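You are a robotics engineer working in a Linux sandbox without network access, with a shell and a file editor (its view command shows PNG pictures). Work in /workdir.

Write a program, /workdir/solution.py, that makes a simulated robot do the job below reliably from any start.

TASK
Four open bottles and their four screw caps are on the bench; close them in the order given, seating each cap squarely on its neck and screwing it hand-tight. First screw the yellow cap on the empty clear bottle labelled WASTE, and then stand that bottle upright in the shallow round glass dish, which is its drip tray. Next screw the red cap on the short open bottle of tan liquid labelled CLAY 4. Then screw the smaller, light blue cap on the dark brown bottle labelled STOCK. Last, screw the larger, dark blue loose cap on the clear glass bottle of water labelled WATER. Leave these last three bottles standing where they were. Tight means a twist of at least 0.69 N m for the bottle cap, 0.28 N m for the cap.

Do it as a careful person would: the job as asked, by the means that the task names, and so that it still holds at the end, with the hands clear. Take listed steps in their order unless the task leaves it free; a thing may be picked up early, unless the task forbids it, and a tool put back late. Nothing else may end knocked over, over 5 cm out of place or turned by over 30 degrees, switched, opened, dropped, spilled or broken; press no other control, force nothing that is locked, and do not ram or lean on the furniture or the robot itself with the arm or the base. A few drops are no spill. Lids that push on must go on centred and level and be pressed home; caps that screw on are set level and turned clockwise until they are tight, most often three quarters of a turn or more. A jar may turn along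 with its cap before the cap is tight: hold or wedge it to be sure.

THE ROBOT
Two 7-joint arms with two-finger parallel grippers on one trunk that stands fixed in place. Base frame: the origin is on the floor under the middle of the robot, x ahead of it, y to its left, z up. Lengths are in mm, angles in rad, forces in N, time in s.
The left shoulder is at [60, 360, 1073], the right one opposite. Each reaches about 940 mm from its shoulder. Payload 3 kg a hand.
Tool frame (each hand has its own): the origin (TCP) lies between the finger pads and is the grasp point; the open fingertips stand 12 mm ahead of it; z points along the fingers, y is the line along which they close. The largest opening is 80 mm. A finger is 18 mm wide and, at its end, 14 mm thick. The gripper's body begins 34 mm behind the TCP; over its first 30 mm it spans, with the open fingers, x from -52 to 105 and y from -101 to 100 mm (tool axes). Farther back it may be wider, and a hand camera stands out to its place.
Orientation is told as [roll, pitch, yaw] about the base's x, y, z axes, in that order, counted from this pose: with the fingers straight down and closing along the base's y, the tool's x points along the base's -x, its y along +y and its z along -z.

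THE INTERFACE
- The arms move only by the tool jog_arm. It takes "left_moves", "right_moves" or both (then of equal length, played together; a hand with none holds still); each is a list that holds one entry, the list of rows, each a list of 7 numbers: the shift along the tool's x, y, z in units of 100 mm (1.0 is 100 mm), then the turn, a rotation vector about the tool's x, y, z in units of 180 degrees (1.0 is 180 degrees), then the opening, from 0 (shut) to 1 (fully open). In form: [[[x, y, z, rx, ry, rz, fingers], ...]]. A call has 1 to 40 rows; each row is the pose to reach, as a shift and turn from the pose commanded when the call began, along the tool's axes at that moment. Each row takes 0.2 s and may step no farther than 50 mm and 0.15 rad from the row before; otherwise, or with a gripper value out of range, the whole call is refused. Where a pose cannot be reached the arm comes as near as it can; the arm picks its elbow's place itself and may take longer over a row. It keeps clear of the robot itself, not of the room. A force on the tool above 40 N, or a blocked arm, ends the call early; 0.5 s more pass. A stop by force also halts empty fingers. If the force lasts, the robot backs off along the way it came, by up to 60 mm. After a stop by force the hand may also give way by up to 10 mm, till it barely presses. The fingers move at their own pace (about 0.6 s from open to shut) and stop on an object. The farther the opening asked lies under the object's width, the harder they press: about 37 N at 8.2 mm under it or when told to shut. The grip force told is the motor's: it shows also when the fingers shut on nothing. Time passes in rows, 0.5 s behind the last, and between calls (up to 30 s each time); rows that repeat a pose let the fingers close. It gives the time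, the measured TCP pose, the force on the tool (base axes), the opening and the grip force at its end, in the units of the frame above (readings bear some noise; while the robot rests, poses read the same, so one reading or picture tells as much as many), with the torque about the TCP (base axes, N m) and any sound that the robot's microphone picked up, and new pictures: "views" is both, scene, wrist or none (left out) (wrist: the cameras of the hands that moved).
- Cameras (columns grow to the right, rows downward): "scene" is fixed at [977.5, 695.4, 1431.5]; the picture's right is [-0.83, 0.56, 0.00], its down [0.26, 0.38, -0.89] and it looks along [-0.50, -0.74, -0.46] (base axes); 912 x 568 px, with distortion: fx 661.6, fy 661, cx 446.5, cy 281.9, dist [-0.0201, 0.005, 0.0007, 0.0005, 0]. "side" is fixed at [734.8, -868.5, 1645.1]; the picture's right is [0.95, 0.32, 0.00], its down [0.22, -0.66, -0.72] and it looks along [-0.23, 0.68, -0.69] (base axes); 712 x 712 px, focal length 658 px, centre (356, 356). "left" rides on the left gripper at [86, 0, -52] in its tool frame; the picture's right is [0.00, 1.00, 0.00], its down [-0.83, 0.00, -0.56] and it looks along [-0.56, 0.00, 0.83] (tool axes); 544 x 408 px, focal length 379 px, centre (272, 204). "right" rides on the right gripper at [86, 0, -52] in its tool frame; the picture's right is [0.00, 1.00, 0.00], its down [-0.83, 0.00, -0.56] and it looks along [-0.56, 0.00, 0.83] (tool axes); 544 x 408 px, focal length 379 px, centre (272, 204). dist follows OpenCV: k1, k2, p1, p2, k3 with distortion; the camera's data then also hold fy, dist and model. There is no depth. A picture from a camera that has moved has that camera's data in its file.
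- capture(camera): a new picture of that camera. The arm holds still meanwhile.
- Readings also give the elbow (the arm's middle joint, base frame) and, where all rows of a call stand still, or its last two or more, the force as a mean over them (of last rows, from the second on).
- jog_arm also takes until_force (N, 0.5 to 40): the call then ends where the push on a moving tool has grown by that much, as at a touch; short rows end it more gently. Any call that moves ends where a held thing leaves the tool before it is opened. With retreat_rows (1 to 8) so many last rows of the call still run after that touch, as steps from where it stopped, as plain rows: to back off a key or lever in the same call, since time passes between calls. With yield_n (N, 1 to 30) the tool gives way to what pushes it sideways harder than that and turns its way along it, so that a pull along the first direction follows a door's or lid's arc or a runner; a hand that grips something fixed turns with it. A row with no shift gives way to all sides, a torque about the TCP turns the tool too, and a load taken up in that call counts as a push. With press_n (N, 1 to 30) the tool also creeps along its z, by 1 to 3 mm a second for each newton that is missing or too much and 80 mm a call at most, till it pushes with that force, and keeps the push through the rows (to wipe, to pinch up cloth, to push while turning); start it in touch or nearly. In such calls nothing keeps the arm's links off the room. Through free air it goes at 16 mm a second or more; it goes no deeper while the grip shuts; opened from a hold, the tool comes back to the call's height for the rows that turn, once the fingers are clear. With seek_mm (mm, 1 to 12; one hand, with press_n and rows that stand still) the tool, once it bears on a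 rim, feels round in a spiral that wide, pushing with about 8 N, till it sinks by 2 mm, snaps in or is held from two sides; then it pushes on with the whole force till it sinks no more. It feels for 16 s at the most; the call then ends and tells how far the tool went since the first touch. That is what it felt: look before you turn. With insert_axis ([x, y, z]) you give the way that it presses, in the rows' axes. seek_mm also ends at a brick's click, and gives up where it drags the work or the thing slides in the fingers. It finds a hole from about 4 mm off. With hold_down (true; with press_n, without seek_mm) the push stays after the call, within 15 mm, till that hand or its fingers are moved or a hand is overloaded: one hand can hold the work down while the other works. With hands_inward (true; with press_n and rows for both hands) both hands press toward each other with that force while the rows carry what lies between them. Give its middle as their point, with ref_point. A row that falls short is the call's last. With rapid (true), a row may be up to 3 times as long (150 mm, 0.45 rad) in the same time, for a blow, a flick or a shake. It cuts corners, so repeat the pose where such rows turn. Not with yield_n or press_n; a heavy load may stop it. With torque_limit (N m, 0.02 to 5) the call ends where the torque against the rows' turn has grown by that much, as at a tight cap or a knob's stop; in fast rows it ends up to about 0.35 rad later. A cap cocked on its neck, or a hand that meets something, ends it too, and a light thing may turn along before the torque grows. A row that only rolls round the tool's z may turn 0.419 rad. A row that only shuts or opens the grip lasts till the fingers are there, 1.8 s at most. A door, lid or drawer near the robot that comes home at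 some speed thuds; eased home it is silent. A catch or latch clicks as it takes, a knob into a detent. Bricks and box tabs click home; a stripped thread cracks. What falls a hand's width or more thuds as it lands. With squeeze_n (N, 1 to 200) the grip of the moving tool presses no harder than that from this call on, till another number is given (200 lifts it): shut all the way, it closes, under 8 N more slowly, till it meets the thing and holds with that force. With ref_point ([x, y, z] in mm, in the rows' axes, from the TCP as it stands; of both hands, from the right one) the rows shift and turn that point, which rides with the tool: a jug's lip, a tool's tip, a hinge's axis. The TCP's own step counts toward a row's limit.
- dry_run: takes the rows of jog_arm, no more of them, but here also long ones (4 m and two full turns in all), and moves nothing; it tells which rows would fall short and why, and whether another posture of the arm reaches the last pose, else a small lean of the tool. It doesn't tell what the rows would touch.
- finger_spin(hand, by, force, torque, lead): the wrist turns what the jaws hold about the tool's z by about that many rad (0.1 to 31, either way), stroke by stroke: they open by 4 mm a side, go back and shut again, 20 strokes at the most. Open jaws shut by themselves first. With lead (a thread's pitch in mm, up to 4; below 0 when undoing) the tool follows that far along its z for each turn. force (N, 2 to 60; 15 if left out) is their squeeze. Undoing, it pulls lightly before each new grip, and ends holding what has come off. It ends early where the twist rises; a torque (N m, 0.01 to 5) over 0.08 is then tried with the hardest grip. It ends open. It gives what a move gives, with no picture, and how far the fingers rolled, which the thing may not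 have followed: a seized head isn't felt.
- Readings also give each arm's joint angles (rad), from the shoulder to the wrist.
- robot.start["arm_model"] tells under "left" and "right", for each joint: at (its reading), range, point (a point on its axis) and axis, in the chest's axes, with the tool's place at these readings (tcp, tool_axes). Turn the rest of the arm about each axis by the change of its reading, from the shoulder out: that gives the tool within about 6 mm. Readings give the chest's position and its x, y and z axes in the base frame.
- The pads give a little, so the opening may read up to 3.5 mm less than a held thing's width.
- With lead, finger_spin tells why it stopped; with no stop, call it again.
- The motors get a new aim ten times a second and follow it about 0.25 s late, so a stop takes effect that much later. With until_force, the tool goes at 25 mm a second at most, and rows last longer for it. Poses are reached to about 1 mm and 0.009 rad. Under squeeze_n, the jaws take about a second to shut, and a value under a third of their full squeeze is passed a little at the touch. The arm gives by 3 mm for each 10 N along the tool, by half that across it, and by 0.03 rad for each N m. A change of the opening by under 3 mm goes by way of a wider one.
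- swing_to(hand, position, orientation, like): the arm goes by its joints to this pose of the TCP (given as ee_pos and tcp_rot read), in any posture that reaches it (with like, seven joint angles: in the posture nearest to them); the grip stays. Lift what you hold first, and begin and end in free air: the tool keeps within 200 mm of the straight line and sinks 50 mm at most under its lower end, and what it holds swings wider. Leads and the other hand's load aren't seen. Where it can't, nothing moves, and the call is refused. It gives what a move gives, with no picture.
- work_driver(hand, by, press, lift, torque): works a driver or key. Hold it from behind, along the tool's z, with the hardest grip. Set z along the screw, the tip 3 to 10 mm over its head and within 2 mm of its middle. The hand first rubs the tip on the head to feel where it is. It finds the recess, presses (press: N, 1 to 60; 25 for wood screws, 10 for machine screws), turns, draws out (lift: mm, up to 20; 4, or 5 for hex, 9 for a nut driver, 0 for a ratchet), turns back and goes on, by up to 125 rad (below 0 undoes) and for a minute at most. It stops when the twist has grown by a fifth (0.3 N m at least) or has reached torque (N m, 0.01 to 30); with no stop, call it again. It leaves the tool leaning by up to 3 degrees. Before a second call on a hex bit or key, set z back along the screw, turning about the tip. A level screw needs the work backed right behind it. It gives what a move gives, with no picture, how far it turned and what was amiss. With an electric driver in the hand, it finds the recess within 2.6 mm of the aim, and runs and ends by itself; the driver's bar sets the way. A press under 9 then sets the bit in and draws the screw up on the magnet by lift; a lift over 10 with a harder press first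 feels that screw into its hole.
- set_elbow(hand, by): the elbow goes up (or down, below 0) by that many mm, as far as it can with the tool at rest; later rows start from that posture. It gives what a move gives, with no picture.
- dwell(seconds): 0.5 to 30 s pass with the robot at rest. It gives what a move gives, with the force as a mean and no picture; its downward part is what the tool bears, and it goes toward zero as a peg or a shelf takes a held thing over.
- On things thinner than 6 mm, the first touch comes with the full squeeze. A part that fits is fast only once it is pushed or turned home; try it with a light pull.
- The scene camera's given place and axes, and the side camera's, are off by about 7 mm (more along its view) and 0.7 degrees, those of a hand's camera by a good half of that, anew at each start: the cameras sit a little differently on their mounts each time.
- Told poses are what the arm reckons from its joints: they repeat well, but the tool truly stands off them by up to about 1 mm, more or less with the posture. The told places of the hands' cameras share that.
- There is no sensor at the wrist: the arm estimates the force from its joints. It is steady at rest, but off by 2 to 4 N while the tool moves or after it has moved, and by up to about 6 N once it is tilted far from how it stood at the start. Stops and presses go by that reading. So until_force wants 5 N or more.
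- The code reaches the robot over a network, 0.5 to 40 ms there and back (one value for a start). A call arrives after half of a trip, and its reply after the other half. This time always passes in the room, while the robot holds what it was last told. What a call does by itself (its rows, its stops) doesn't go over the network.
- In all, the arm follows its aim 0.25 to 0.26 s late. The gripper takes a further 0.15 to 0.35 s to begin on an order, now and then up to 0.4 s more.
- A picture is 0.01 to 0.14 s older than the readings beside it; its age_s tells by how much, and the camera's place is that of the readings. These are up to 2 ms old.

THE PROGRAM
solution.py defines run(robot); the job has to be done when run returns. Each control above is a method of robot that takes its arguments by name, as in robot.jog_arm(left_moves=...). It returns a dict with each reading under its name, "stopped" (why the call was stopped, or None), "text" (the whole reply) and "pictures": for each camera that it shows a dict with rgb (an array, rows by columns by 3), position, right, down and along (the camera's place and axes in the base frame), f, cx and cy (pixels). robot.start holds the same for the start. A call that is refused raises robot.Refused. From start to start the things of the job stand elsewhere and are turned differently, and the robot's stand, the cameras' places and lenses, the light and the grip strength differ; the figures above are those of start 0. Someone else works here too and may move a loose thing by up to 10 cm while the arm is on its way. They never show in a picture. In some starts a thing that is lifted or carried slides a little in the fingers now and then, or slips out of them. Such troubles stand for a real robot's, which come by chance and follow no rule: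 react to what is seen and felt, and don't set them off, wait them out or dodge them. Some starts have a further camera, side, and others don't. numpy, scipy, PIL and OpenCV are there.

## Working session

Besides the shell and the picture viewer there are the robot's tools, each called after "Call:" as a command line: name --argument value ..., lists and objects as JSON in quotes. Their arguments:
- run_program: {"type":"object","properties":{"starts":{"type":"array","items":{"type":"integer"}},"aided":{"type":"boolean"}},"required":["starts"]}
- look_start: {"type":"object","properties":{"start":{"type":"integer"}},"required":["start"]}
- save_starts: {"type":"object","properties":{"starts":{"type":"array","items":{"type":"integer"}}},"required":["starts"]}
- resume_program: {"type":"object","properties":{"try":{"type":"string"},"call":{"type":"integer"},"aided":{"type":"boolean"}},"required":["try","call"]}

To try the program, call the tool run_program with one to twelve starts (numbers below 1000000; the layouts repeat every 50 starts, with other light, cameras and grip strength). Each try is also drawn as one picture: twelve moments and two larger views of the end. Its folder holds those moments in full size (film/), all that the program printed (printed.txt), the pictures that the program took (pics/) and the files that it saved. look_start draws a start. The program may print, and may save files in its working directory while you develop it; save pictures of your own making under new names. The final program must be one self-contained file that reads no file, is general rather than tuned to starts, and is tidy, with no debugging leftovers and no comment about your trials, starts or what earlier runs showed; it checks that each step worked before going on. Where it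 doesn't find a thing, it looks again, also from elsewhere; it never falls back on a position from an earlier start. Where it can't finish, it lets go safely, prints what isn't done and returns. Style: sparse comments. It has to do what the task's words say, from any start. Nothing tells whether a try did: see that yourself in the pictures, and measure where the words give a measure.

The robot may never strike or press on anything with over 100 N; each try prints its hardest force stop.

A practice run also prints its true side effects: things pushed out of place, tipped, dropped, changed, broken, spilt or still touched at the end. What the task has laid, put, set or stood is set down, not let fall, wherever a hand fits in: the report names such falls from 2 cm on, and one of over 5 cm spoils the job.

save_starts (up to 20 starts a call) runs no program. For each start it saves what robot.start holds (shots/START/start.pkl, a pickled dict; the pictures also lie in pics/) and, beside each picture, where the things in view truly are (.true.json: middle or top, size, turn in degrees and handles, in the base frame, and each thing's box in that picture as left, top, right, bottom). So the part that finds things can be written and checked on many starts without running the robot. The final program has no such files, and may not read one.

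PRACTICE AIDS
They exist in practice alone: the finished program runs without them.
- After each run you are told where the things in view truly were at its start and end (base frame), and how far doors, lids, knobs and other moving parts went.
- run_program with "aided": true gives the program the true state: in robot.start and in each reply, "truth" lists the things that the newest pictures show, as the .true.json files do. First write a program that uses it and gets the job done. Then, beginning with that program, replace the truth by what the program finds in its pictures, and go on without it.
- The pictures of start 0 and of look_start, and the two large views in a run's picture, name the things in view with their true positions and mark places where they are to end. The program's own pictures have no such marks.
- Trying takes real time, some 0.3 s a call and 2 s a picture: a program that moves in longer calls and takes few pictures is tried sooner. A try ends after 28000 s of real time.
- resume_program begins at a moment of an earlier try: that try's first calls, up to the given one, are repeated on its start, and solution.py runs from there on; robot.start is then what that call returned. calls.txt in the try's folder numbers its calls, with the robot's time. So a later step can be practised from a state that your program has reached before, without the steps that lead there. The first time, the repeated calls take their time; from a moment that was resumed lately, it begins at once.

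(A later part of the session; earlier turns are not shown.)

```bash
cd /workdir && cat src/p5_scene.py; cat dev/dbg.py; cat dev/lv.py
```

```text
SURE = 0.5
TINT_SLACK = 0.03


class Scene:
    """Finds the things of the job with the hands' cameras and keeps their places up to date."""

    def __init__(self, arms):
        self.arms = arms
        self.named = {name: Thing(name) for name in KINDS}
        self.things = []
        self.bench = Bench()

    def centre(self):
        return np.mean([thing.xy for thing in self.things] or [(680.0, 0.0)], 0)

    def rest_pose(self, arm):
        x, y = self.centre()
        bearing = math.atan2(y, x) + arm.side * 0.55
        return arm.polar(bearing, 430), LOOKOUT, bearing, 0.0

    def parked(self, arm):
        return np.linalg.norm(arm.tcp - above(*self.rest_pose(arm)[:2])) < 60

    def park(self, arm):
        if arm.tool[2, 2] > -0.6:
            return arm.escape(*self.rest_pose(arm))
        try:
            if not self.parked(arm):
                arm.travel(*self.rest_pose(arm))
                arm.unwind()
        except Trouble:
            arm.escape(*self.rest_pose(arm))

    def make_way(self, arm):
        for other in self.arms:
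            if other is not arm:
                self.park(other)

    def overlook(self, xy, variant=0, height=None):
        """A picture of the bench round xy; each variant is taken from elsewhere."""
        arms = sorted(self.arms, key=lambda arm: max(arm.range_to(xy), 780) + self.parked(arm))
        arm = arms[variant // 4 % 2] if arms[1].range_to(xy) < 850 else arms[0]
        offset, tilt = ((0.0, 0.12), (1.5, 0.12), (-1.5, 0.12), (3.0, 0.5))[variant % 4]
        offset, height = -arm.side * offset, height or LOOKOUT - (50 if variant else 0)
        eye, sight = np.array([CAMERA_PLACE, CAMERA_AXES[2]]) @ from_above(arm.bearing(xy) + offset, tilt).T
        place = xy - (eye - sight * (height + eye[2] - 35) / sight[2])[:2]
        bearing, reach = arm.bearing(place), np.clip(arm.range_to(place), 300 + 340 * tilt, 640 + 340 * tilt)
        self.make_way(arm)
        try:
            arm.travel(arm.polar(bearing, reach), height, bearing + offset, tilt)
        except Trouble:
            self.park(arm)
        return arm.look()

    def reachable(self, xy):
        return min(arm.range_to(xy) for arm in self.arms) < 880

    def on_bench(self, xy):
        return self.reachable(xy) and self.bench.top[self.bench.grid.index(xy)]

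    def discover(self, names, views, least):
        for name in names:
            thing = self.named[name]
            if thing not in self.things:
                xy, score = find(thing, views, self.things, self.reachable)
                if score > least:
                    thing.xy = xy
                    self.things.append(thing)

    def survey(self):
        """Looks over the bench, outward from what has been found, till all things are known."""
        mounts = [arm.mount for arm in self.arms]
        places = [np.array([x, y], float) for x in range(80, 881, 200) for y in range(-875, 876, 175)]
        places = [xy for xy in places if 400 < min(arm.range_to(xy) for arm in self.arms) < 850]
        batch, views = [np.array([680.0, y]) for y in (420, 240, 60, -60, -240, -440)], []
        for lap in range(7):
            fresh = [self.overlook(xy, lap // 4) for xy in batch]
            views += fresh
            self.things = []
            self.discover([name for name in KINDS if 'cap' in name], views, 0.2)
            calibrate(self.things, views, mounts)
            self.things = []
            self.discover(KINDS, views, 0.45)
            for view in fresh[::-1]:
                self.discover(KINDS, [view], 0.6)
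            refine(self.things, views, self.things, (3, 2), mounts)
            if len(self.things) == len(KINDS):
                return self.study(views)
            places.sort(key=lambda xy: distance(xy, self.centre()) + 300 * min(
                sum(v.lookup(v.blocked, v.project(above(xy, 0)), 1) == 0 for v in views), 2))
            batch, places = sorted(places[:4], key=lambda xy: xy[1]), places[4:]
        raise Trouble('not found: ' + ', '.join(name for name in KINDS if self.named[name] not in self.things))

    def study(self, views):
        """Close looks from behind and from the side calibrate the cameras and map the bench."""
        close = []
        for arm, other in (self.arms[::-1], self.arms):
            ranked = sorted(self.things, key=lambda thing: arm.range_to(thing.xy) - other.range_to(thing.xy))
            self.make_way(arm)
            for k, thing in enumerate(ranked[:5]):
                offset, height = ((1.5, 195), (3.1, 280), (3.1, 195), (2.6, 280), (3.4, 240))[k]
                arm.travel(thing.xy, height, arm.bearing(thing.xy) - arm.side * offset, 0.0)
                close.append(arm.look())
        calibrate(self.things, views + close, [arm.mount for arm in self.arms])
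        self.bench.learn(views + close, self.things)

    def confirm(self, thing, view, cover=0.3):
        """Tells whether a thing is about where it is thought to be, and corrects that place; None if out of view."""
        twin = thing.at(thing.xy)
        snap(twin, [view], self.things, 6)
        refine([twin], [view], self.things, (4, 3, 2))
        covered, score = belief(twin, [view], self.things, TINT_SLACK)
        if covered < cover:
            return None
        if score >= SURE:
            thing.xy = twin.xy
        return bool(score >= SURE)

    def join(self, cap, bottle):
        bottle.xy, bottle.cap, bottle.cap_level = cap.xy, cap, bottle.kind.thread
        self.things.remove(cap)

    def shows_inside(self, bottle, dish, view):
        return bool(self.confirm(bottle, view) and self.confirm(dish, view, 0.15) and distance(bottle.xy, dish.xy) <= 9)

    def gauge_cap(self, arm, view):
        """Measures how the load's cap sits in the fingers; tells whether it is still level and firmly held."""
        load = arm.load
        cap = load.cap or load
        middle = above(load.xy, load.top - cap.kind.height / 2)
        fits = [fit_cap(cap, middle - slide * UP, UP, [view], [0 * view.blocked]) for slide in range(0, 16, 3)]
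        match, middle, axis = max(fits, key=lambda fit: fit[0])
        if match <= 0.2:
            return False
        level = axis[2] > math.cos(0.06 if load.cap else 0.1)
        foot = middle - cap.kind.height / 2 * axis - load.cap_level * (UP if level else axis)
        load.xy, load.foot = foot[:2], foot[2] - BENCH
        arm.attach(load, UP if level else axis)
        return level and arm.tcp[2] - BENCH < load.top + 3

    def best_level(self, bottle, levels, view):
        """The bottle as it fits the view best with its foot at one of the levels, and how well it does."""
        scores = {}
        for level in levels:
            twin = bottle.at(bottle.xy)
            twin.foot = level
            refine([twin], [view], self.things, (6, 4, 3, 2))
            scores[twin] = belief(twin, [view], self.things, TINT_SLACK)[1]
        return max(scores.items(), key=lambda item: item[1])

    def left_behind(self, bottle, level, view):
        """Whether a bottle's body still stands at this level, though its head has been lifted."""
        view.fill(view.blocked, view.contours(bottle)[1])
        twin, score = self.best_level(Thing(bottle.name, bottle.xy), np.linspace(level, bottle.foot, 4), view)
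        return twin.foot == level and score > SURE

    def gauge_bottle(self, arm, view):
        """Measures how a bottle hangs in the fingers: by its outline if it is upright, else by its cap."""
        bottle = arm.load
        twin, score = self.best_level(bottle, bottle.foot - np.arange(0, 23, 2), view)
        if score > 0.58:
            bottle.xy, bottle.foot = twin.xy, twin.foot
            arm.attach(bottle)
        elif bottle.cap:
            self.gauge_cap(arm, view)

    def review(self, *places, span=330.0):
        """Checks the things round these places, and finds those again that have moved."""
        due = [t for t in self.things if min(distance(t.xy, xy) for xy in places) < span
               and not t.occupied and all(t is not arm.load for arm in self.arms)
               and not any(cap.astray and distance(cap.xy, t.xy) < 35 for cap in self.things)]
        due.sort(key=lambda thing: -distance(thing.xy, places[0]))
        looks = dict.fromkeys(due, 0)
        while due:
            sought = due[0]
            if looks[sought] > 8:
                raise Trouble(f'the {sought.name} is nowhere to be seen')
            group = np.array([t.xy for t in due if distance(t.xy, sought.xy) < (1 if looks[sought] else 330)])
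            aside = 200 * heading(looks[sought] * math.pi / 2) * (looks[sought] > 4)
            view = self.overlook((group.min(0) + group.max(0)) / 2 + aside, max(looks[sought] - 1, 0))
            looks[sought] += 1
            due = [thing for thing in due if not self.confirm(thing, view, 0.5)]
            due = [thing for thing in due if not self.trace(thing, view, 150 if looks[thing] < 3 else 600)]
            if not due:
                self.bench.learn([view], self.things)

    def trace(self, thing, view, span):
        xy, score = find(thing, [view], self.things, lambda xy: distance(xy, thing.xy) < span and self.on_bench(xy))
        if score > 0.6:
            thing.xy = xy
        return score > 0.6

    def seek_fallen(self, cap):
        """Finds a cap that has slipped out, however it lies; gives its middle and the way that its top points."""
        others = [thing for thing in self.things if thing is not cap]
        necks = [(t.xy, level) for t in others if t.kind.neck and not t.cap and distance(t.xy, cap.xy) < 90
                 for level in (t.kind.thread, t.top)]
        views = [self.overlook(cap.xy)]
        for look in (1, 3, 2, *range(4, 12)):
            views.append(self.overlook(cap.xy + 250 * heading(look * 0.75 * math.pi) * (look > 3), look))
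            places = [(xy, 0.0) for some in (views[-4:], views[-1:]) for xy in candidates(cap, some, 4)
                      if self.on_bench(xy)]
            match, middle, _ = find_fallen(cap, places + necks, views[-4:], others)
            if match > 0.13:
                close = [self.overlook(middle[:2], variant, CRUISE) for variant in (2, 0, 1, 3)]
                match, middle, axis = find_fallen(cap, [(middle[:2], 0.0)] + necks, close, others)
                if match > 0.25:
                    self.bench.learn(views + close, others + [cap.at(middle[:2])])
                    return middle, axis
        raise Trouble(f'the {cap.name} is nowhere to be seen')


# ---- development tracing
import time as _time, pickle as _pickle, traceback as _tb
np.set_printoptions(precision=2, suppress=True, linewidth=220)
_log = open('log.txt', 'w'); _S = {'n': 0, 'views': [], 'truth': {}}
def L(*a):
    print(f"{_S['n']:3d} t={_S.get('t', 0):6.1f}", *a, file=_log, flush=True)
def _f(x):
    if isinstance(x, Thing): return f'{x.name}@{x.xy}^{x.foot:.1f}'
    if isinstance(x, Arm): return x.name
    if isinstance(x, Stroke): return f'Stroke({x.arm.name} tilt {math.degrees(x.tilt):.0f} {math.degrees(x.first):.0f}..{math.degrees(x.last):.0f})'
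    if isinstance(x, Hold): return f'Hold({x.arm.name} az {math.degrees(x.azimuth):.0f} h {x.height} so {x.standoff} q {x.posture[-1]})'
    if isinstance(x, Route): return f'Route({x.arm.name} tilt {math.degrees(x.tilt):.0f} off {math.degrees(x.offset):.0f} lift {x.lift} {x.path[0]}->{x.path[-1]} n{len(x.path)})'
    if isinstance(x, View): return f'view{x.n}'
    if isinstance(x, float): return f'{x:.2f}'
    if isinstance(x, (tuple, list)): return '(' + ', '.join(map(_f, x[:8])) + ')'
    if callable(x): return 'fn'
    return str(x)
def _trace(cls, name, enter=True):
    fn = cls[name] if isinstance(cls, dict) else getattr(cls, name)
    def w(*a, **k):
        b = a if isinstance(cls, dict) else a[1:]
        s = ' '.join(map(_f, b[:1] if name in ('belief', 'find', 'capping', 'find_fallen') else b))
        if enter: L('>>', name, s)
        try: r = fn(*a, **k)
        except Exception as e:
            if not getattr(e, 'logged', 0):
                e.logged = 1; L('!! TROUBLE', name, repr(e)); print('!!', _S['n'], name, e)
            raise
        if not enter and r is not None: L('  =', name, s, '->', _f(r), _f(b[0]) if name in ('confirm', 'trace') else '')
        return r
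    if isinstance(cls, dict): cls[name] = w
    else: setattr(cls, name, w)
for n in [n for n in vars(Job) if not n.startswith('_') and n not in ('plan', 'steps', 'attempt')]: _trace(Job, n)
for n in ('survey', 'study', 'review', 'overlook'): _trace(Scene, n)
for n in ('confirm', 'trace', 'seek_fallen', 'gauge_cap', 'best_level', 'left_behind'): _trace(Scene, n, False)
for n in ('capping', 'tightening', 'route', 'fallen_grip'): _trace(Planner, n, False)
for n in ('find', 'find_fallen'): _trace(globals(), n, False)
_sa = surely_above
def surely_above(twists, least):
    r = _sa(twists, least)
    if r and _S.get('tw') is not twists: _S['tw'] = twists; L('TIGHT', np.array(twists[-4:]))
    return r
_look = Arm.look
def _look2(self):
    v = _look(self); v.n = _S['n']
    job = _S['job']
    _S['views'].append(dict(n=v.n, arm=self.name, pic={k: x for k, x in self.readings['pictures'][self.name].items() if k != 'rgb'}, tcp=self.tcp, tool=self.tool, width=self.width, mount=self.mount.copy(), load=self.load and self.load.name,
        things=[(t.name, t.xy, t.foot, t.cap and t.cap.name, t.cap_level) for t in job.scene.things], truth=self.readings.get('truth')))
    cv2.imwrite(f'view{v.n:03d}.png', np.asarray(self.readings['pictures'][self.name]['rgb'])[..., ::-1])
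    return v
Arm.look = _look2
_init = Job.__init__
def _init2(self, robot): _init(self, robot); _S['job'] = self
Job.__init__ = _init2
class _Spy:
    def __init__(s, robot): s.r = robot; s.start = robot.start; s.Refused = robot.Refused
    def __getattr__(s, name):
        def call(**k):
            t0 = _time.time(); r = getattr(s.r, name)(**k); _S['n'] += 1; _S['t'] = r.get('time_s', 0)
            h = k.get('hand') or ('left' if 'left_moves' in k else 'right'); o = 'left' if h == 'right' else 'right'
            rows = k.get(h + '_moves', [[]])[0]
            g = lambda key, h=h: np.array(r[f'{h}_{key}'])
            opts = {a: b for a, b in k.items() if 'moves' not in a and a not in ('position', 'orientation', 'like', 'hand')}
            extra = f" | other F={g('ft_force', o)} M={g('moment', o)} q={g('joint angles')}" if _S['job'].holding else ''
            snd = [l for l in r['text'].split('\n') if not l.startswith(('left_', 'right_', 'chest', 'time_s')) and 'joints allow' not in l and 'png' not in l and l.strip()]
            L(f"     {name[:3]} {h[0]} {len(rows)} {opts or ''} p={g('ee_pos')} r={np.degrees(g('tcp_rot')).round(1)} F={g('ft_force')} M={g('moment')} w={g('gripper_width')} g={g('grip_force')} q3={g('joint angles')[2]:.1f}{extra} {[x[:110] for x in snd] or ''} ({_time.time() - t0:.1f}s)")
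            for t in r.get('truth') or []:
                if t['name'] in ('cap', 'petri dish', 'waste bottle', 'water bottle', 'lab bottle', 'sample bottle', 'bottle cap') and 'views' in k:
                    key = (t['name'], tuple(t['centre']), t.get('yaw'), t.get('tilt'))
                    if key not in _S['truth']: _S['truth'][key] = 1; L('        TRUE', *key, t.get('foot_top_z'))
            return r
        return call
_run = run
def run(robot):
    t0 = _time.time()
    try: _run(_Spy(robot))
    except Exception: L(_tb.format_exc()); print(_tb.format_exc()[-600:])
    job = _S['job']; L('mounts', [a.mount for a in job.arms]); print('real %.0f s, cpu %.0f s, calls %d, views %d' % (_time.time() - t0, _time.process_time(), _S['n'], len(_S['views'])))
    _pickle.dump(dict(views=_S['views'], top=job.scene.bench.top, height=job.scene.bench.height), open('views.pkl', 'wb'))
import pickle,time,sys,glob
sys.path.insert(0,'.'); import mont
exec(''.join(open(f).read() for f in sorted(glob.glob('src/p[0-9]_*.py'))))
np.set_printoptions(precision=2,suppress=True,linewidth=200)
def load(run,only=None):
    D=pickle.load(open(f'runs/{run}/views.pkl','rb'));V={}
    for d in D['views']:
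        if only and d['n'] not in only: continue
        bgr=cv2.imread(f"runs/{run}/view{d['n']:03d}.png")
        v=View(dict(d['pic'],rgb=bgr[...,::-1]),d['mount'],d['tcp'],d['tool'],d['width']);v.d=d;v.bgr=bgr;v.T={}
        for n,xy,foot,cap,lev in d['things']:
            t=Thing(n,xy);t.foot=foot;t.cap=cap and Thing(cap);t.cap_level=lev;v.T[n]=t
        V[d['n']]=v
    return V,D
def overlay(v,things=None,k=2):
    im=cv2.resize(v.bgr,None,fx=k,fy=k,interpolation=cv2.INTER_CUBIC);al=list(v.T.values())
    cv2.drawContours(im,[c*k for c in cv2.findContours(v.blocked,0,1)[0]],-1,(255,0,255))
    for t in things or al:
        p,_,_=v.outline(t,v.hidden(al,t))
        for u in v.project(p): cv2.circle(im,tuple(int(x) for x in np.rint((u+.5)*k-.5)),1,(0,255,0),-1)
    cv2.putText(im,str(v.d['n']),(5,20),0,.7,(0,0,255),2)
    return im
def drawmap(D,things):
    h,top=D['height'],D['top']
    im=cv2.applyColorMap(np.clip(h*1.18,0,255).astype(np.uint8),cv2.COLORMAP_JET);im[h==0]=200;im[~top]=60
    im=cv2.resize(im,None,fx=4,fy=4,interpolation=cv2.INTER_NEAREST)
    for t in things:
        c=(t.xy-[-100,-1150])/10*4+2;cv2.circle(im,(int(c[1]),int(c[0])),int(t.kind.radius*.4),(0,0,0),1)
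    return im[80:,100:-60]
if __name__=='__main__':
    ims=[]
    for a in sys.argv[2:]:
        run,ns=a.split(':');V,D=load(run,[int(n) for n in ns.split(',') if n!='m'])
        ims+=[overlay(v) for v in V.values()]
        if 'm' in ns: ims.append(drawmap(D,list(V.values())[-1].T.values()))
    c=int(sys.argv[1]);mont.mont(ims,'v/m.png',c,min(1088,1500//c))
```

```bash
cd /workdir && cat src/p6_job.py
```

```text
# Cap, bottle, and the twist that counts as tight in N m.
PAIRS = [('yellow cap', 'WASTE bottle', 0.69), ('red cap', 'CLAY 4 bottle', 0.69),
         ('light blue cap', 'STOCK bottle', 0.28), ('dark blue cap', 'WATER bottle', 0.69)]
TWIST_MARGIN = 0.4
PRESS_DEPTH = 9.0
DISH_FLOOR = 4.0
DISH_LIFT = 37.0


def grip_width(thing):
    return 2 * thing.cylinders()[-1][0] - 2


def likeliest_offset(misses):
    """Where the neck most likely is, given the offsets at which the cap has met its rim."""
    offsets = np.mgrid[-4:4.1:0.25, -4:4.1:0.25].reshape(2, -1).T
    odds = 1 / (1 + dot(offsets, offsets) / 3) ** 3
    for miss in misses:
        odds *= 1 - np.exp(-dot(offsets - miss, offsets - miss) ** 2)
    return offsets[odds.argmax()]


def surely_above(twists, least):
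    """The more of the last readings agree, the less margin their mean needs."""
    return any(np.mean(twists[-n:]) > least + TWIST_MARGIN / math.sqrt(n) for n in range(1, len(twists) + 1))


class Job:
    def __init__(self, robot):
        readings = dict(robot.start)
        self.robot = robot
        self.arms = [Arm(robot, name, readings) for name in ('left', 'right')]
        self.scene = Scene(self.arms)
        self.planner = Planner(self.arms, self.scene.bench)
        self.homes = {}
        self.holding = None

    def plan(self, *left_out):
        return self.planner.without(self.scene.things, *left_out)

    def capping(self, cap, bottle):
        return self.planner.capping(cap, bottle, self.scene.things)

    def hover(self, arm, thing, yaw, tilt):
        """Brings the hand over a thing and measures its place from there."""
        self.scene.make_way(arm)
        height = max(thing.top + 55, 185)
        if arm.load:
            arm.go(self.plan(arm.load).ferry(arm, thing.xy, height, yaw, tilt), step=30)
        else:
            back = (height - thing.top + 20) * math.tan(0.28 - tilt) - 100
            arm.travel(thing.xy - max(back, 0) * heading(yaw), height, yaw, tilt)
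        view = arm.look()
        if self.scene.confirm(thing, view) is False:
            raise Trouble(f'the {thing.name} is no longer where it was')
        return view

    def grasp(self, arm, thing, yaw, tilt):
        self.hover(arm, thing, yaw, tilt)
        self.grip(arm, thing, above(thing.xy, thing.top - BITE))

    def grip(self, arm, thing, tcp, axis=UP):
        arm.opening = AJAR
        arm.climb(tcp[2] - BENCH, tcp, until_force=9)
        arm.shut(grip_width(thing))
        closing = arm.tool[:2, 1]
        thing.xy = thing.xy + closing * (closing @ (arm.tcp[:2] - thing.xy))
        arm.attach(thing, axis)

    def set_down(self, arm):
        arm.land(0.0)
        arm.load.foot = 0.0
        self.let_go(arm)

    def let_go(self, arm):
        arm.open(AJAR)
        if arm.tcp[2] < BENCH + 180:
            arm.climb(185, step=25)

    def resting_place(self, arm, cap, tilt, near, suits):
        """The nearest spot that suits and on which this hand can lay a cap, with the yaw for that; or None."""
        for xy in self.plan(cap).spots(cap, near):
            laid = Thing(cap.name, xy)
            yaw = self.plan(cap).grip_yaw(arm, laid, tilt)
            if yaw is not None and suits(laid):
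                return xy, yaw
        return None

    def lay_aside(self, arm, suits=lambda laid: True, near=None):
        """Puts the cap in the hand on a spot from which it can be taken anew."""
        cap, tilt = arm.load, np.clip(arm.level_tilt(), *STEEPEST)
        place = self.resting_place(arm, cap, tilt, cap.xy if near is None else near, suits)
        if not place:
            raise Trouble(f'there is no room to lay the {cap.name} down')
        xy, yaw = place
        self.scene.make_way(arm)
        arm.go(self.plan(cap).ferry(arm, xy, 185, yaw, tilt), step=30)
        arm.climb(cap.kind.height + 35, xy, step=12)
        self.set_down(arm)

    def retrieve(self, cap, bottle):
        """Sees to it that a cap that has slipped out is upright again, on the bench or on its neck."""
        for _ in range(5):
            middle, axis = self.scene.seek_fallen(cap)
            upper = axis if axis[2] > -0.3 else -axis
            foot = middle - cap.kind.height / 2 * upper
            cap.xy, cap.foot = foot[:2], foot[2] - BENCH
            on_neck = distance(cap.xy, bottle.xy) < 4 and abs(cap.foot - bottle.kind.thread) < 5
            if axis[2] > 0.985 and (cap.foot < 7 or on_neck):
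                cap.astray = False
                if on_neck:
                    self.scene.join(cap, bottle)
                return
            tcp = middle + axis * axis[2] * (cap.kind.height / 2 - BITE)
            grip = self.plan(cap).fallen_grip(tcp, upper)
            if not grip:
                self.make_room(cap)
                continue
            arm, yaw, tilt = grip
            self.scene.make_way(arm)
            arm.travel(tcp, 205, yaw, tilt)
            self.grip(arm, cap, tcp, upper)
            arm.climb(185, step=25)
            if axis @ arm.tool[:, 2] > 0.8:
                arm = self.turn_over(arm)
            self.lay_aside(arm, near=middle[:2])
        raise Trouble(f'the {cap.name} does not come to lie upright')

    def turn_over(self, giver):
        """Passes a cap that is held by its open end to the other hand, which takes it by its top."""
        cap, taker = giver.load, next(arm for arm in self.arms if arm is not giver)
        tool = from_side(-giver.side * math.pi / 2) @ Rot.from_euler('y', giver.level_tilt()).as_matrix()
        facing = from_side(giver.side * math.pi / 2) @ Rot.from_euler('z', taker.side * math.pi / 2).as_matrix()
        ahead = facing[:, 2]
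        self.scene.park(giver)
        giver.swing((above((560, 0), LOOKOUT), tool))
        tcp = above(cap.xy, cap.foot) + BITE * ahead
        taker.open()
        taker.swing((tcp - 80 * ahead, facing))
        try:
            taker.go([(tcp, facing)], step=15, until_force=9)
            taker.shut(grip_width(cap))
            giver.open()
            foot = tcp + (cap.kind.height - BITE) * ahead
            cap.xy, cap.foot = foot[:2], foot[2] - BENCH
            taker.attach(cap, -ahead)
        finally:
            if not taker.load:
                taker.open()
            giver.go(giver.shifted(110 * ahead), step=25)
        self.scene.park(giver)
        self.scene.park(taker)
        return taker

    def relocate(self, bottle, suits):
        """Carries a bottle to the nearest spot that suits; gives what `suits` made of that spot, or None."""
        for xy in self.plan(bottle).spots(bottle, bottle.xy):
            found = suits(bottle.at(xy))
            route = found and self.plan(bottle).route(bottle, xy, self.arms)
            if route:
                self.carry(bottle, route)
                return found
        return None

    def bring_together(self, cap, bottle):
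        """Moves a cap or its bottle, so that one hand can reach both."""
        def stroke(placed):
            return self.plan(cap, bottle).best_stroke(self.arms, placed.xy, bottle.kind.height, least=0.9)

        if not stroke(bottle) and self.relocate(bottle, stroke):
            return
        for tilt, arm in itertools.product(TILTS, self.arms):
            yaw = self.plan(cap).grip_yaw(arm, cap, tilt)
            place = yaw is not None and self.resting_place(arm, cap, tilt, bottle.xy,
                                                           lambda laid: self.capping(laid, bottle))
            if place:
                self.grasp(arm, cap, yaw, tilt)
                return self.lay_aside(arm, near=place[0])
        self.make_room(cap)

    def make_room(self, thing):
        """Moves a bottle aside that keeps the hands from a thing."""
        bottles = [t for t in self.scene.things if t.kind.neck and 0 < distance(t.xy, thing.xy) < 145]
        for bottle in sorted(bottles, key=lambda bottle: distance(bottle.xy, thing.xy)):
            if self.relocate(bottle, lambda placed: distance(placed.xy, thing.xy) > 165):
                return
        raise Trouble(f'no hand fits round the {thing.name}')

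    def put_on(self, cap, bottle):
        """Sets a cap on its bottle and starts it on the thread."""
        self.scene.review(bottle.xy, cap.xy)
        self.empty_hands()
        if cap.astray:
            self.retrieve(cap, bottle)
        if bottle.cap:
            return self.start_anew(bottle)
        plan = self.capping(cap, bottle)
        if not plan:
            self.bring_together(cap, bottle)
            raise Trouble(f'no arm reaches both the {cap.name} and the {bottle.name}')
        yaw, stroke = plan
        self.grasp(stroke.arm, cap, yaw, stroke.tilt)
        try:
            self.seat(stroke, cap, bottle)
        except Trouble:
            # The bottle may have been moved, so the cap goes down well away from it.
            if stroke.arm.load:
                self.lay_aside(stroke.arm, lambda laid: distance(laid.xy, bottle.xy) > 245)
            raise
        self.start_thread(stroke, bottle)

    def start_anew(self, bottle):
        stroke = self.plan(bottle).best_stroke(self.arms, bottle.xy, bottle.kind.height)
        if not stroke:
            raise Trouble(f'no hand fits round the {bottle.cap.name}')
        self.hover(stroke.arm, bottle, stroke.first, stroke.tilt)
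        self.start_thread(stroke, bottle)

    def seat(self, stroke, cap, bottle):
        """Lowers the cap over the neck; where it meets the rim, tries a little to the side."""
        arm, rim, thread = stroke.arm, bottle.top, bottle.kind.thread
        for tries in (9, 14, 20):
            if not self.scene.gauge_cap(arm, self.hover(arm, bottle, stroke.first, stroke.tilt)):
                self.lay_aside(arm)
                raise Trouble(f'the {cap.name} has slid in the fingers')
            arm.go(arm.shifted(np.r_[bottle.xy - cap.xy, rim + 14 - cap.foot]), until_force=9)
            arm.follow(arm.shifted(np.r_[bottle.xy - cap.xy, -9.0]), step=3.0, until_force=6)
            misses = []
            while len(misses) < tries:
                arm.follow(arm.shifted(np.r_[bottle.xy + likeliest_offset(misses) - cap.xy, 0.0]))
                if not arm.touch_down(cap.foot - thread + 10):
                    raise Trouble(f'the {bottle.name} is no longer under its cap')
                if cap.foot < rim - 7:
                    if cap.foot > thread + 2:
                        arm.touch_down(cap.foot - thread + 4, 9)
                    return self.scene.join(cap, bottle)
                misses.append(cap.xy - bottle.xy)
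                arm.follow(arm.shifted(4.0 * UP))
        raise Trouble(f'the {cap.name} does not go over the neck')

    def start_thread(self, stroke, bottle):
        """Lets the cap settle squarely on the thread and gives it its first turn, pressing the bottle to the bench."""
        arm, span = stroke.arm, stroke.first - stroke.last
        count = math.ceil((FIRST_TURN - 0.35) / span)
        angle = min(span, FIRST_TURN / count)
        for k in range(count):
            arm.open(AJAR)
            if k:
                arm.screw(bottle.xy, -angle, pitch=0.0)
            arm.climb(bottle.top - BITE, bottle.xy, until_force=9)
            arm.shut(grip_width(bottle))
            arm.follow(arm.shifted(-PRESS_DEPTH * UP), step=2.0)
            if arm.screw(bottle.xy, angle):
                raise Trouble(f'the hand met something while turning the {bottle.cap.name}')
            arm.follow(arm.shifted((arm.tcp - arm.aim[0]) * UP))
        self.let_go(arm)
        bottle.cap_level, bottle.threaded = bottle.kind.thread - PITCH * FIRST_TURN / (2 * math.pi), True

    def lift(self, bottle, route):
        """Takes a bottle by its head and sees that it comes along."""
        arm = route.arm
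        self.grasp(arm, bottle, arm.bearing(bottle.xy) + route.offset, route.tilt)
        self.homes.setdefault(bottle, (bottle.xy, arm))
        stood = bottle.foot
        arm.climb(arm.tcp[2] - BENCH + LOW_LIFT, step=8)
        if self.scene.left_behind(bottle, stood, arm.look()):
            arm.touch_down(LOW_LIFT + 8)
            self.let_go(arm)
            bottle.foot, bottle.threaded = stood, False
            raise Trouble(f'the {bottle.name} did not come along with the hand')

    def carry(self, bottle, route, dish=None):
        """Takes a bottle along a route, low over the bench."""
        arm = route.arm
        self.lift(bottle, route)
        height = arm.tcp[2] - BENCH - bottle.foot + route.lift
        way = [arm.within_reach(arm.bearing(xy), arm.range_to(xy), height, route.offset, route.tilt)
               for xy in route.path]
        arm.climb(height, step=8)
        arm.go(way, step=15)
        if route.lift > DISH_LIFT:
            arm.climb(height - route.lift + DISH_LIFT, route.path[-1], until_force=9)
        view = arm.look()
        self.scene.gauge_bottle(arm, view)
        if not dish:
            arm.follow(arm.shifted(np.r_[route.path[-1] - bottle.xy, 0.0]), step=5)
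            self.set_down(arm)
            if not self.scene.confirm(bottle, arm.look()):
                raise Trouble(f'the {bottle.name} does not stand where it was set down')
            return
        if self.scene.confirm(dish, view, 0.15) is not False:
            arm.follow(arm.shifted(np.r_[dish.xy - bottle.xy, 0.0]), step=5)
            if arm.land(DISH_FLOOR):
                bottle.foot = DISH_FLOOR
                return self.let_go(arm)
        arm.go(way[::-1], step=15)
        arm.climb(height - route.lift + DISH_LIFT, route.path[0], until_force=9)
        raise Trouble('the dish is no longer where it was')

    def tighten(self, bottle, least):
        """One hand holds the bottle while the other turns its cap home."""
        def tightening(placed):
            return self.plan(bottle).tightening(bottle, placed.xy)

        self.scene.review(bottle.xy, span=400)
        if not bottle.threaded:
            self.start_anew(bottle)
        plan = tightening(bottle) or self.relocate(bottle, tightening)
        if not plan:
            self.make_room(bottle)
            raise Trouble(f'the hands find no room round the {bottle.name}')
        hold, stroke = plan
        self.planner.tried.append((bottle.xy, hold.azimuth))
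        self.take_hold(bottle, hold)
        self.turn_home(bottle, hold.arm, stroke, least)
        self.scene.park(stroke.arm)
        self.release_hold()
        self.planner.tried.clear()

    def take_hold(self, bottle, hold):
        arm, way = hold.arm, hold_way(bottle.xy, hold)
        self.scene.make_way(arm)
        self.scene.park(arm)
        arm.open()
        self.holding = arm, way
        arm.swing(way[0], hold.posture[0])
        arm.go(way[1:2])
        twin = bottle.at(bottle.xy)
        if not self.scene.confirm(twin, arm.look(), 0.15) or distance(twin.xy, bottle.xy) > 6:
            raise Trouble(f'the {bottle.name} is no longer where it was')
        arm.go(way[2:5], until_force=10)
        arm.go(way[5:], step=8, until_force=10)
        arm.shut(2 * bottle.kind.body[1][0])
        closing = arm.tool[:2, 1]
        bottle.xy = bottle.xy + closing * (closing @ (arm.tcp[:2] - bottle.xy))

    def release_hold(self):
        arm, way = self.holding
        arm.open()
        reached = int(np.argmin([np.linalg.norm(p - arm.tcp) for p, _ in way[:5]]))
        if reached == 4:
            arm.go(way[4:5], step=10)
        arm.go(way[reached::-1], step=25)
        self.scene.park(arm)
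        self.holding = None

    def turn_home(self, bottle, holder, stroke, least):
        """Long strokes till the twist rises, then small steps till both hands feel that it is tight."""
        def felt():
            return (arm.twist(axis) - holder.twist(axis)) / 2

        arm, axis = stroke.arm, bottle.xy
        arm.travel(axis, bottle.top + 55, stroke.first, stroke.tilt)
        arm.opening = AJAR
        arm.climb(bottle.top - BITE, axis, until_force=9)
        first, span = arm.station()[3], stroke.first - stroke.last
        idle, twists, total, wary = [], [], 0.0, 0
        while total < 3 * math.pi:
            idle.append(felt())
            arm.shut(grip_width(bottle))
            arm.follow([arm.aim], rest=3)
            idle.append(felt())
            turned = 0.0
            while turned < span - 0.03 and not surely_above(twists, least):
                if wary:
                    if arm.screw(axis, 0.045, rest=2):
                        raise Trouble(f'the hand met something while turning the {bottle.cap.name}')
                    wary -= 1
                elif arm.screw(axis, span - turned, 0.06, torque_limit=0.35):
                    wary = 3
                turned = first - arm.station()[3]
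                twists.append(felt() - np.mean(idle))
                wary = 3 if twists[-1] > 0.2 else wary
            total += turned
            arm.open(AJAR)
            if surely_above(twists, least):
                bottle.cap_level = bottle.kind.thread - PITCH
                return self.let_go(arm)
            arm.screw(axis, -turned, pitch=0.0)
        raise Trouble(f'the {bottle.cap.name} does not get tight')

    def route_to(self, bottle, goal, arms, dish=None):
        """A route to the goal, with these arms if may be; where there is none, the bottle is set down on the way."""
        def direct(placed, arms=self.arms):
            planner = self.plan(bottle, dish) if dish else self.plan(bottle)
            return planner.route(placed, goal, arms, DISH_LIFT if dish else LOW_LIFT)

        routes = filter(None, (direct(bottle, arms), direct(bottle)))
        route = min(routes, key=lambda route: route.lift > 100, default=None) or self.relocate(bottle, direct)
        if not route:
            raise Trouble(f'no arm can carry the {bottle.name} to its place')
        return route

    def put_back(self, bottle):
        """Brings a bottle that was moved aside home, if possible with the same arm, which undoes its turn too."""
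        self.scene.review(bottle.xy, span=20)
        home, arm = self.homes.get(bottle, (bottle.xy, None))
        if distance(home, bottle.xy) > 12:
            self.scene.review(bottle.xy, home, span=250)
            self.carry(bottle, self.route_to(bottle, home, [arm]))
            if distance(home, bottle.xy) > 12:
                raise Trouble(f'the {bottle.name} does not stand where it was')
        self.homes.pop(bottle, None)

    def stand_in_dish(self, bottle, dish):
        self.scene.review(bottle.xy, span=20)
        if distance(bottle.xy, dish.xy) > 9:
            dish.occupied = False
            self.scene.review(dish.xy, bottle.xy, (dish.xy + bottle.xy) / 2, span=250)
            route = self.route_to(bottle, dish.xy, [], dish)
            self.carry(bottle, route, dish)
            dish.occupied = self.scene.shows_inside(bottle, dish, route.arm.look())
        views = (self.scene.overlook(dish.xy, variant, CRUISE) for variant in range(4))
        dish.occupied = dish.occupied or any(self.scene.shows_inside(bottle, dish, view) for view in views)
        if not dish.occupied:
            self.scene.review(dish.xy, span=20)
            raise Trouble(f'the {bottle.name} is not seen to stand in the dish')

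    def recover(self):
        """Frees the hands; a cap that is being carried stays in its hand."""
        for arm in self.arms:
            if self.holding and self.holding[0] is arm:
                continue
            if arm.load and arm.load.kind.neck:
                self.set_down(arm)
            elif not arm.load:
                self.let_go(arm)
            self.scene.park(arm)
        if self.holding:
            self.release_hold()

    def attempt(self, step, *arguments, tries=6):
        """Runs a step till it works; gives what went wrong last, or None."""
        fault = None
        for _ in range(tries):
            try:
                if fault:
                    self.recover()
                step(*arguments)
                return None
            except (Trouble, self.robot.Refused) as error:
                fault = error
        return fault

    def empty_hands(self):
        for arm in self.arms:
            if arm.load:
                self.lay_aside(arm)

    def withdraw(self):
        self.recover()
        self.empty_hands()
        self.recover()

    def placing(self, bottle):
        if bottle.name == 'WASTE bottle':
            return f'stand the {bottle.name} in the dish', self.stand_in_dish, bottle, self.scene.named['dish']
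        return f'leave the {bottle.name} where it was', self.put_back, bottle

    def steps(self):
        named = self.scene.named
        yield 'find the things', self.scene.survey
        for cap, bottle, least in PAIRS:
            yield f'put the {cap} on the {bottle}', self.put_on, named[cap], named[bottle]
            yield f'tighten the {cap}', self.tighten, named[bottle], least
            yield self.placing(named[bottle])
        for _, bottle, _ in PAIRS[:-1]:
            yield f'check the place of the {bottle}', *self.placing(named[bottle])[1:]


def run(robot):
    job = Job(robot)
    steps = list(job.steps())
    while steps:
        fault = job.attempt(*steps[0][1:])
        if fault:
            print(f'Stopped: {fault}.')
            break
        steps.pop(0)
    job.attempt(job.withdraw, tries=2)
    print('Not done: ' + '; '.join(step[0] for step in steps) if steps else 'All four bottles are closed.')
```

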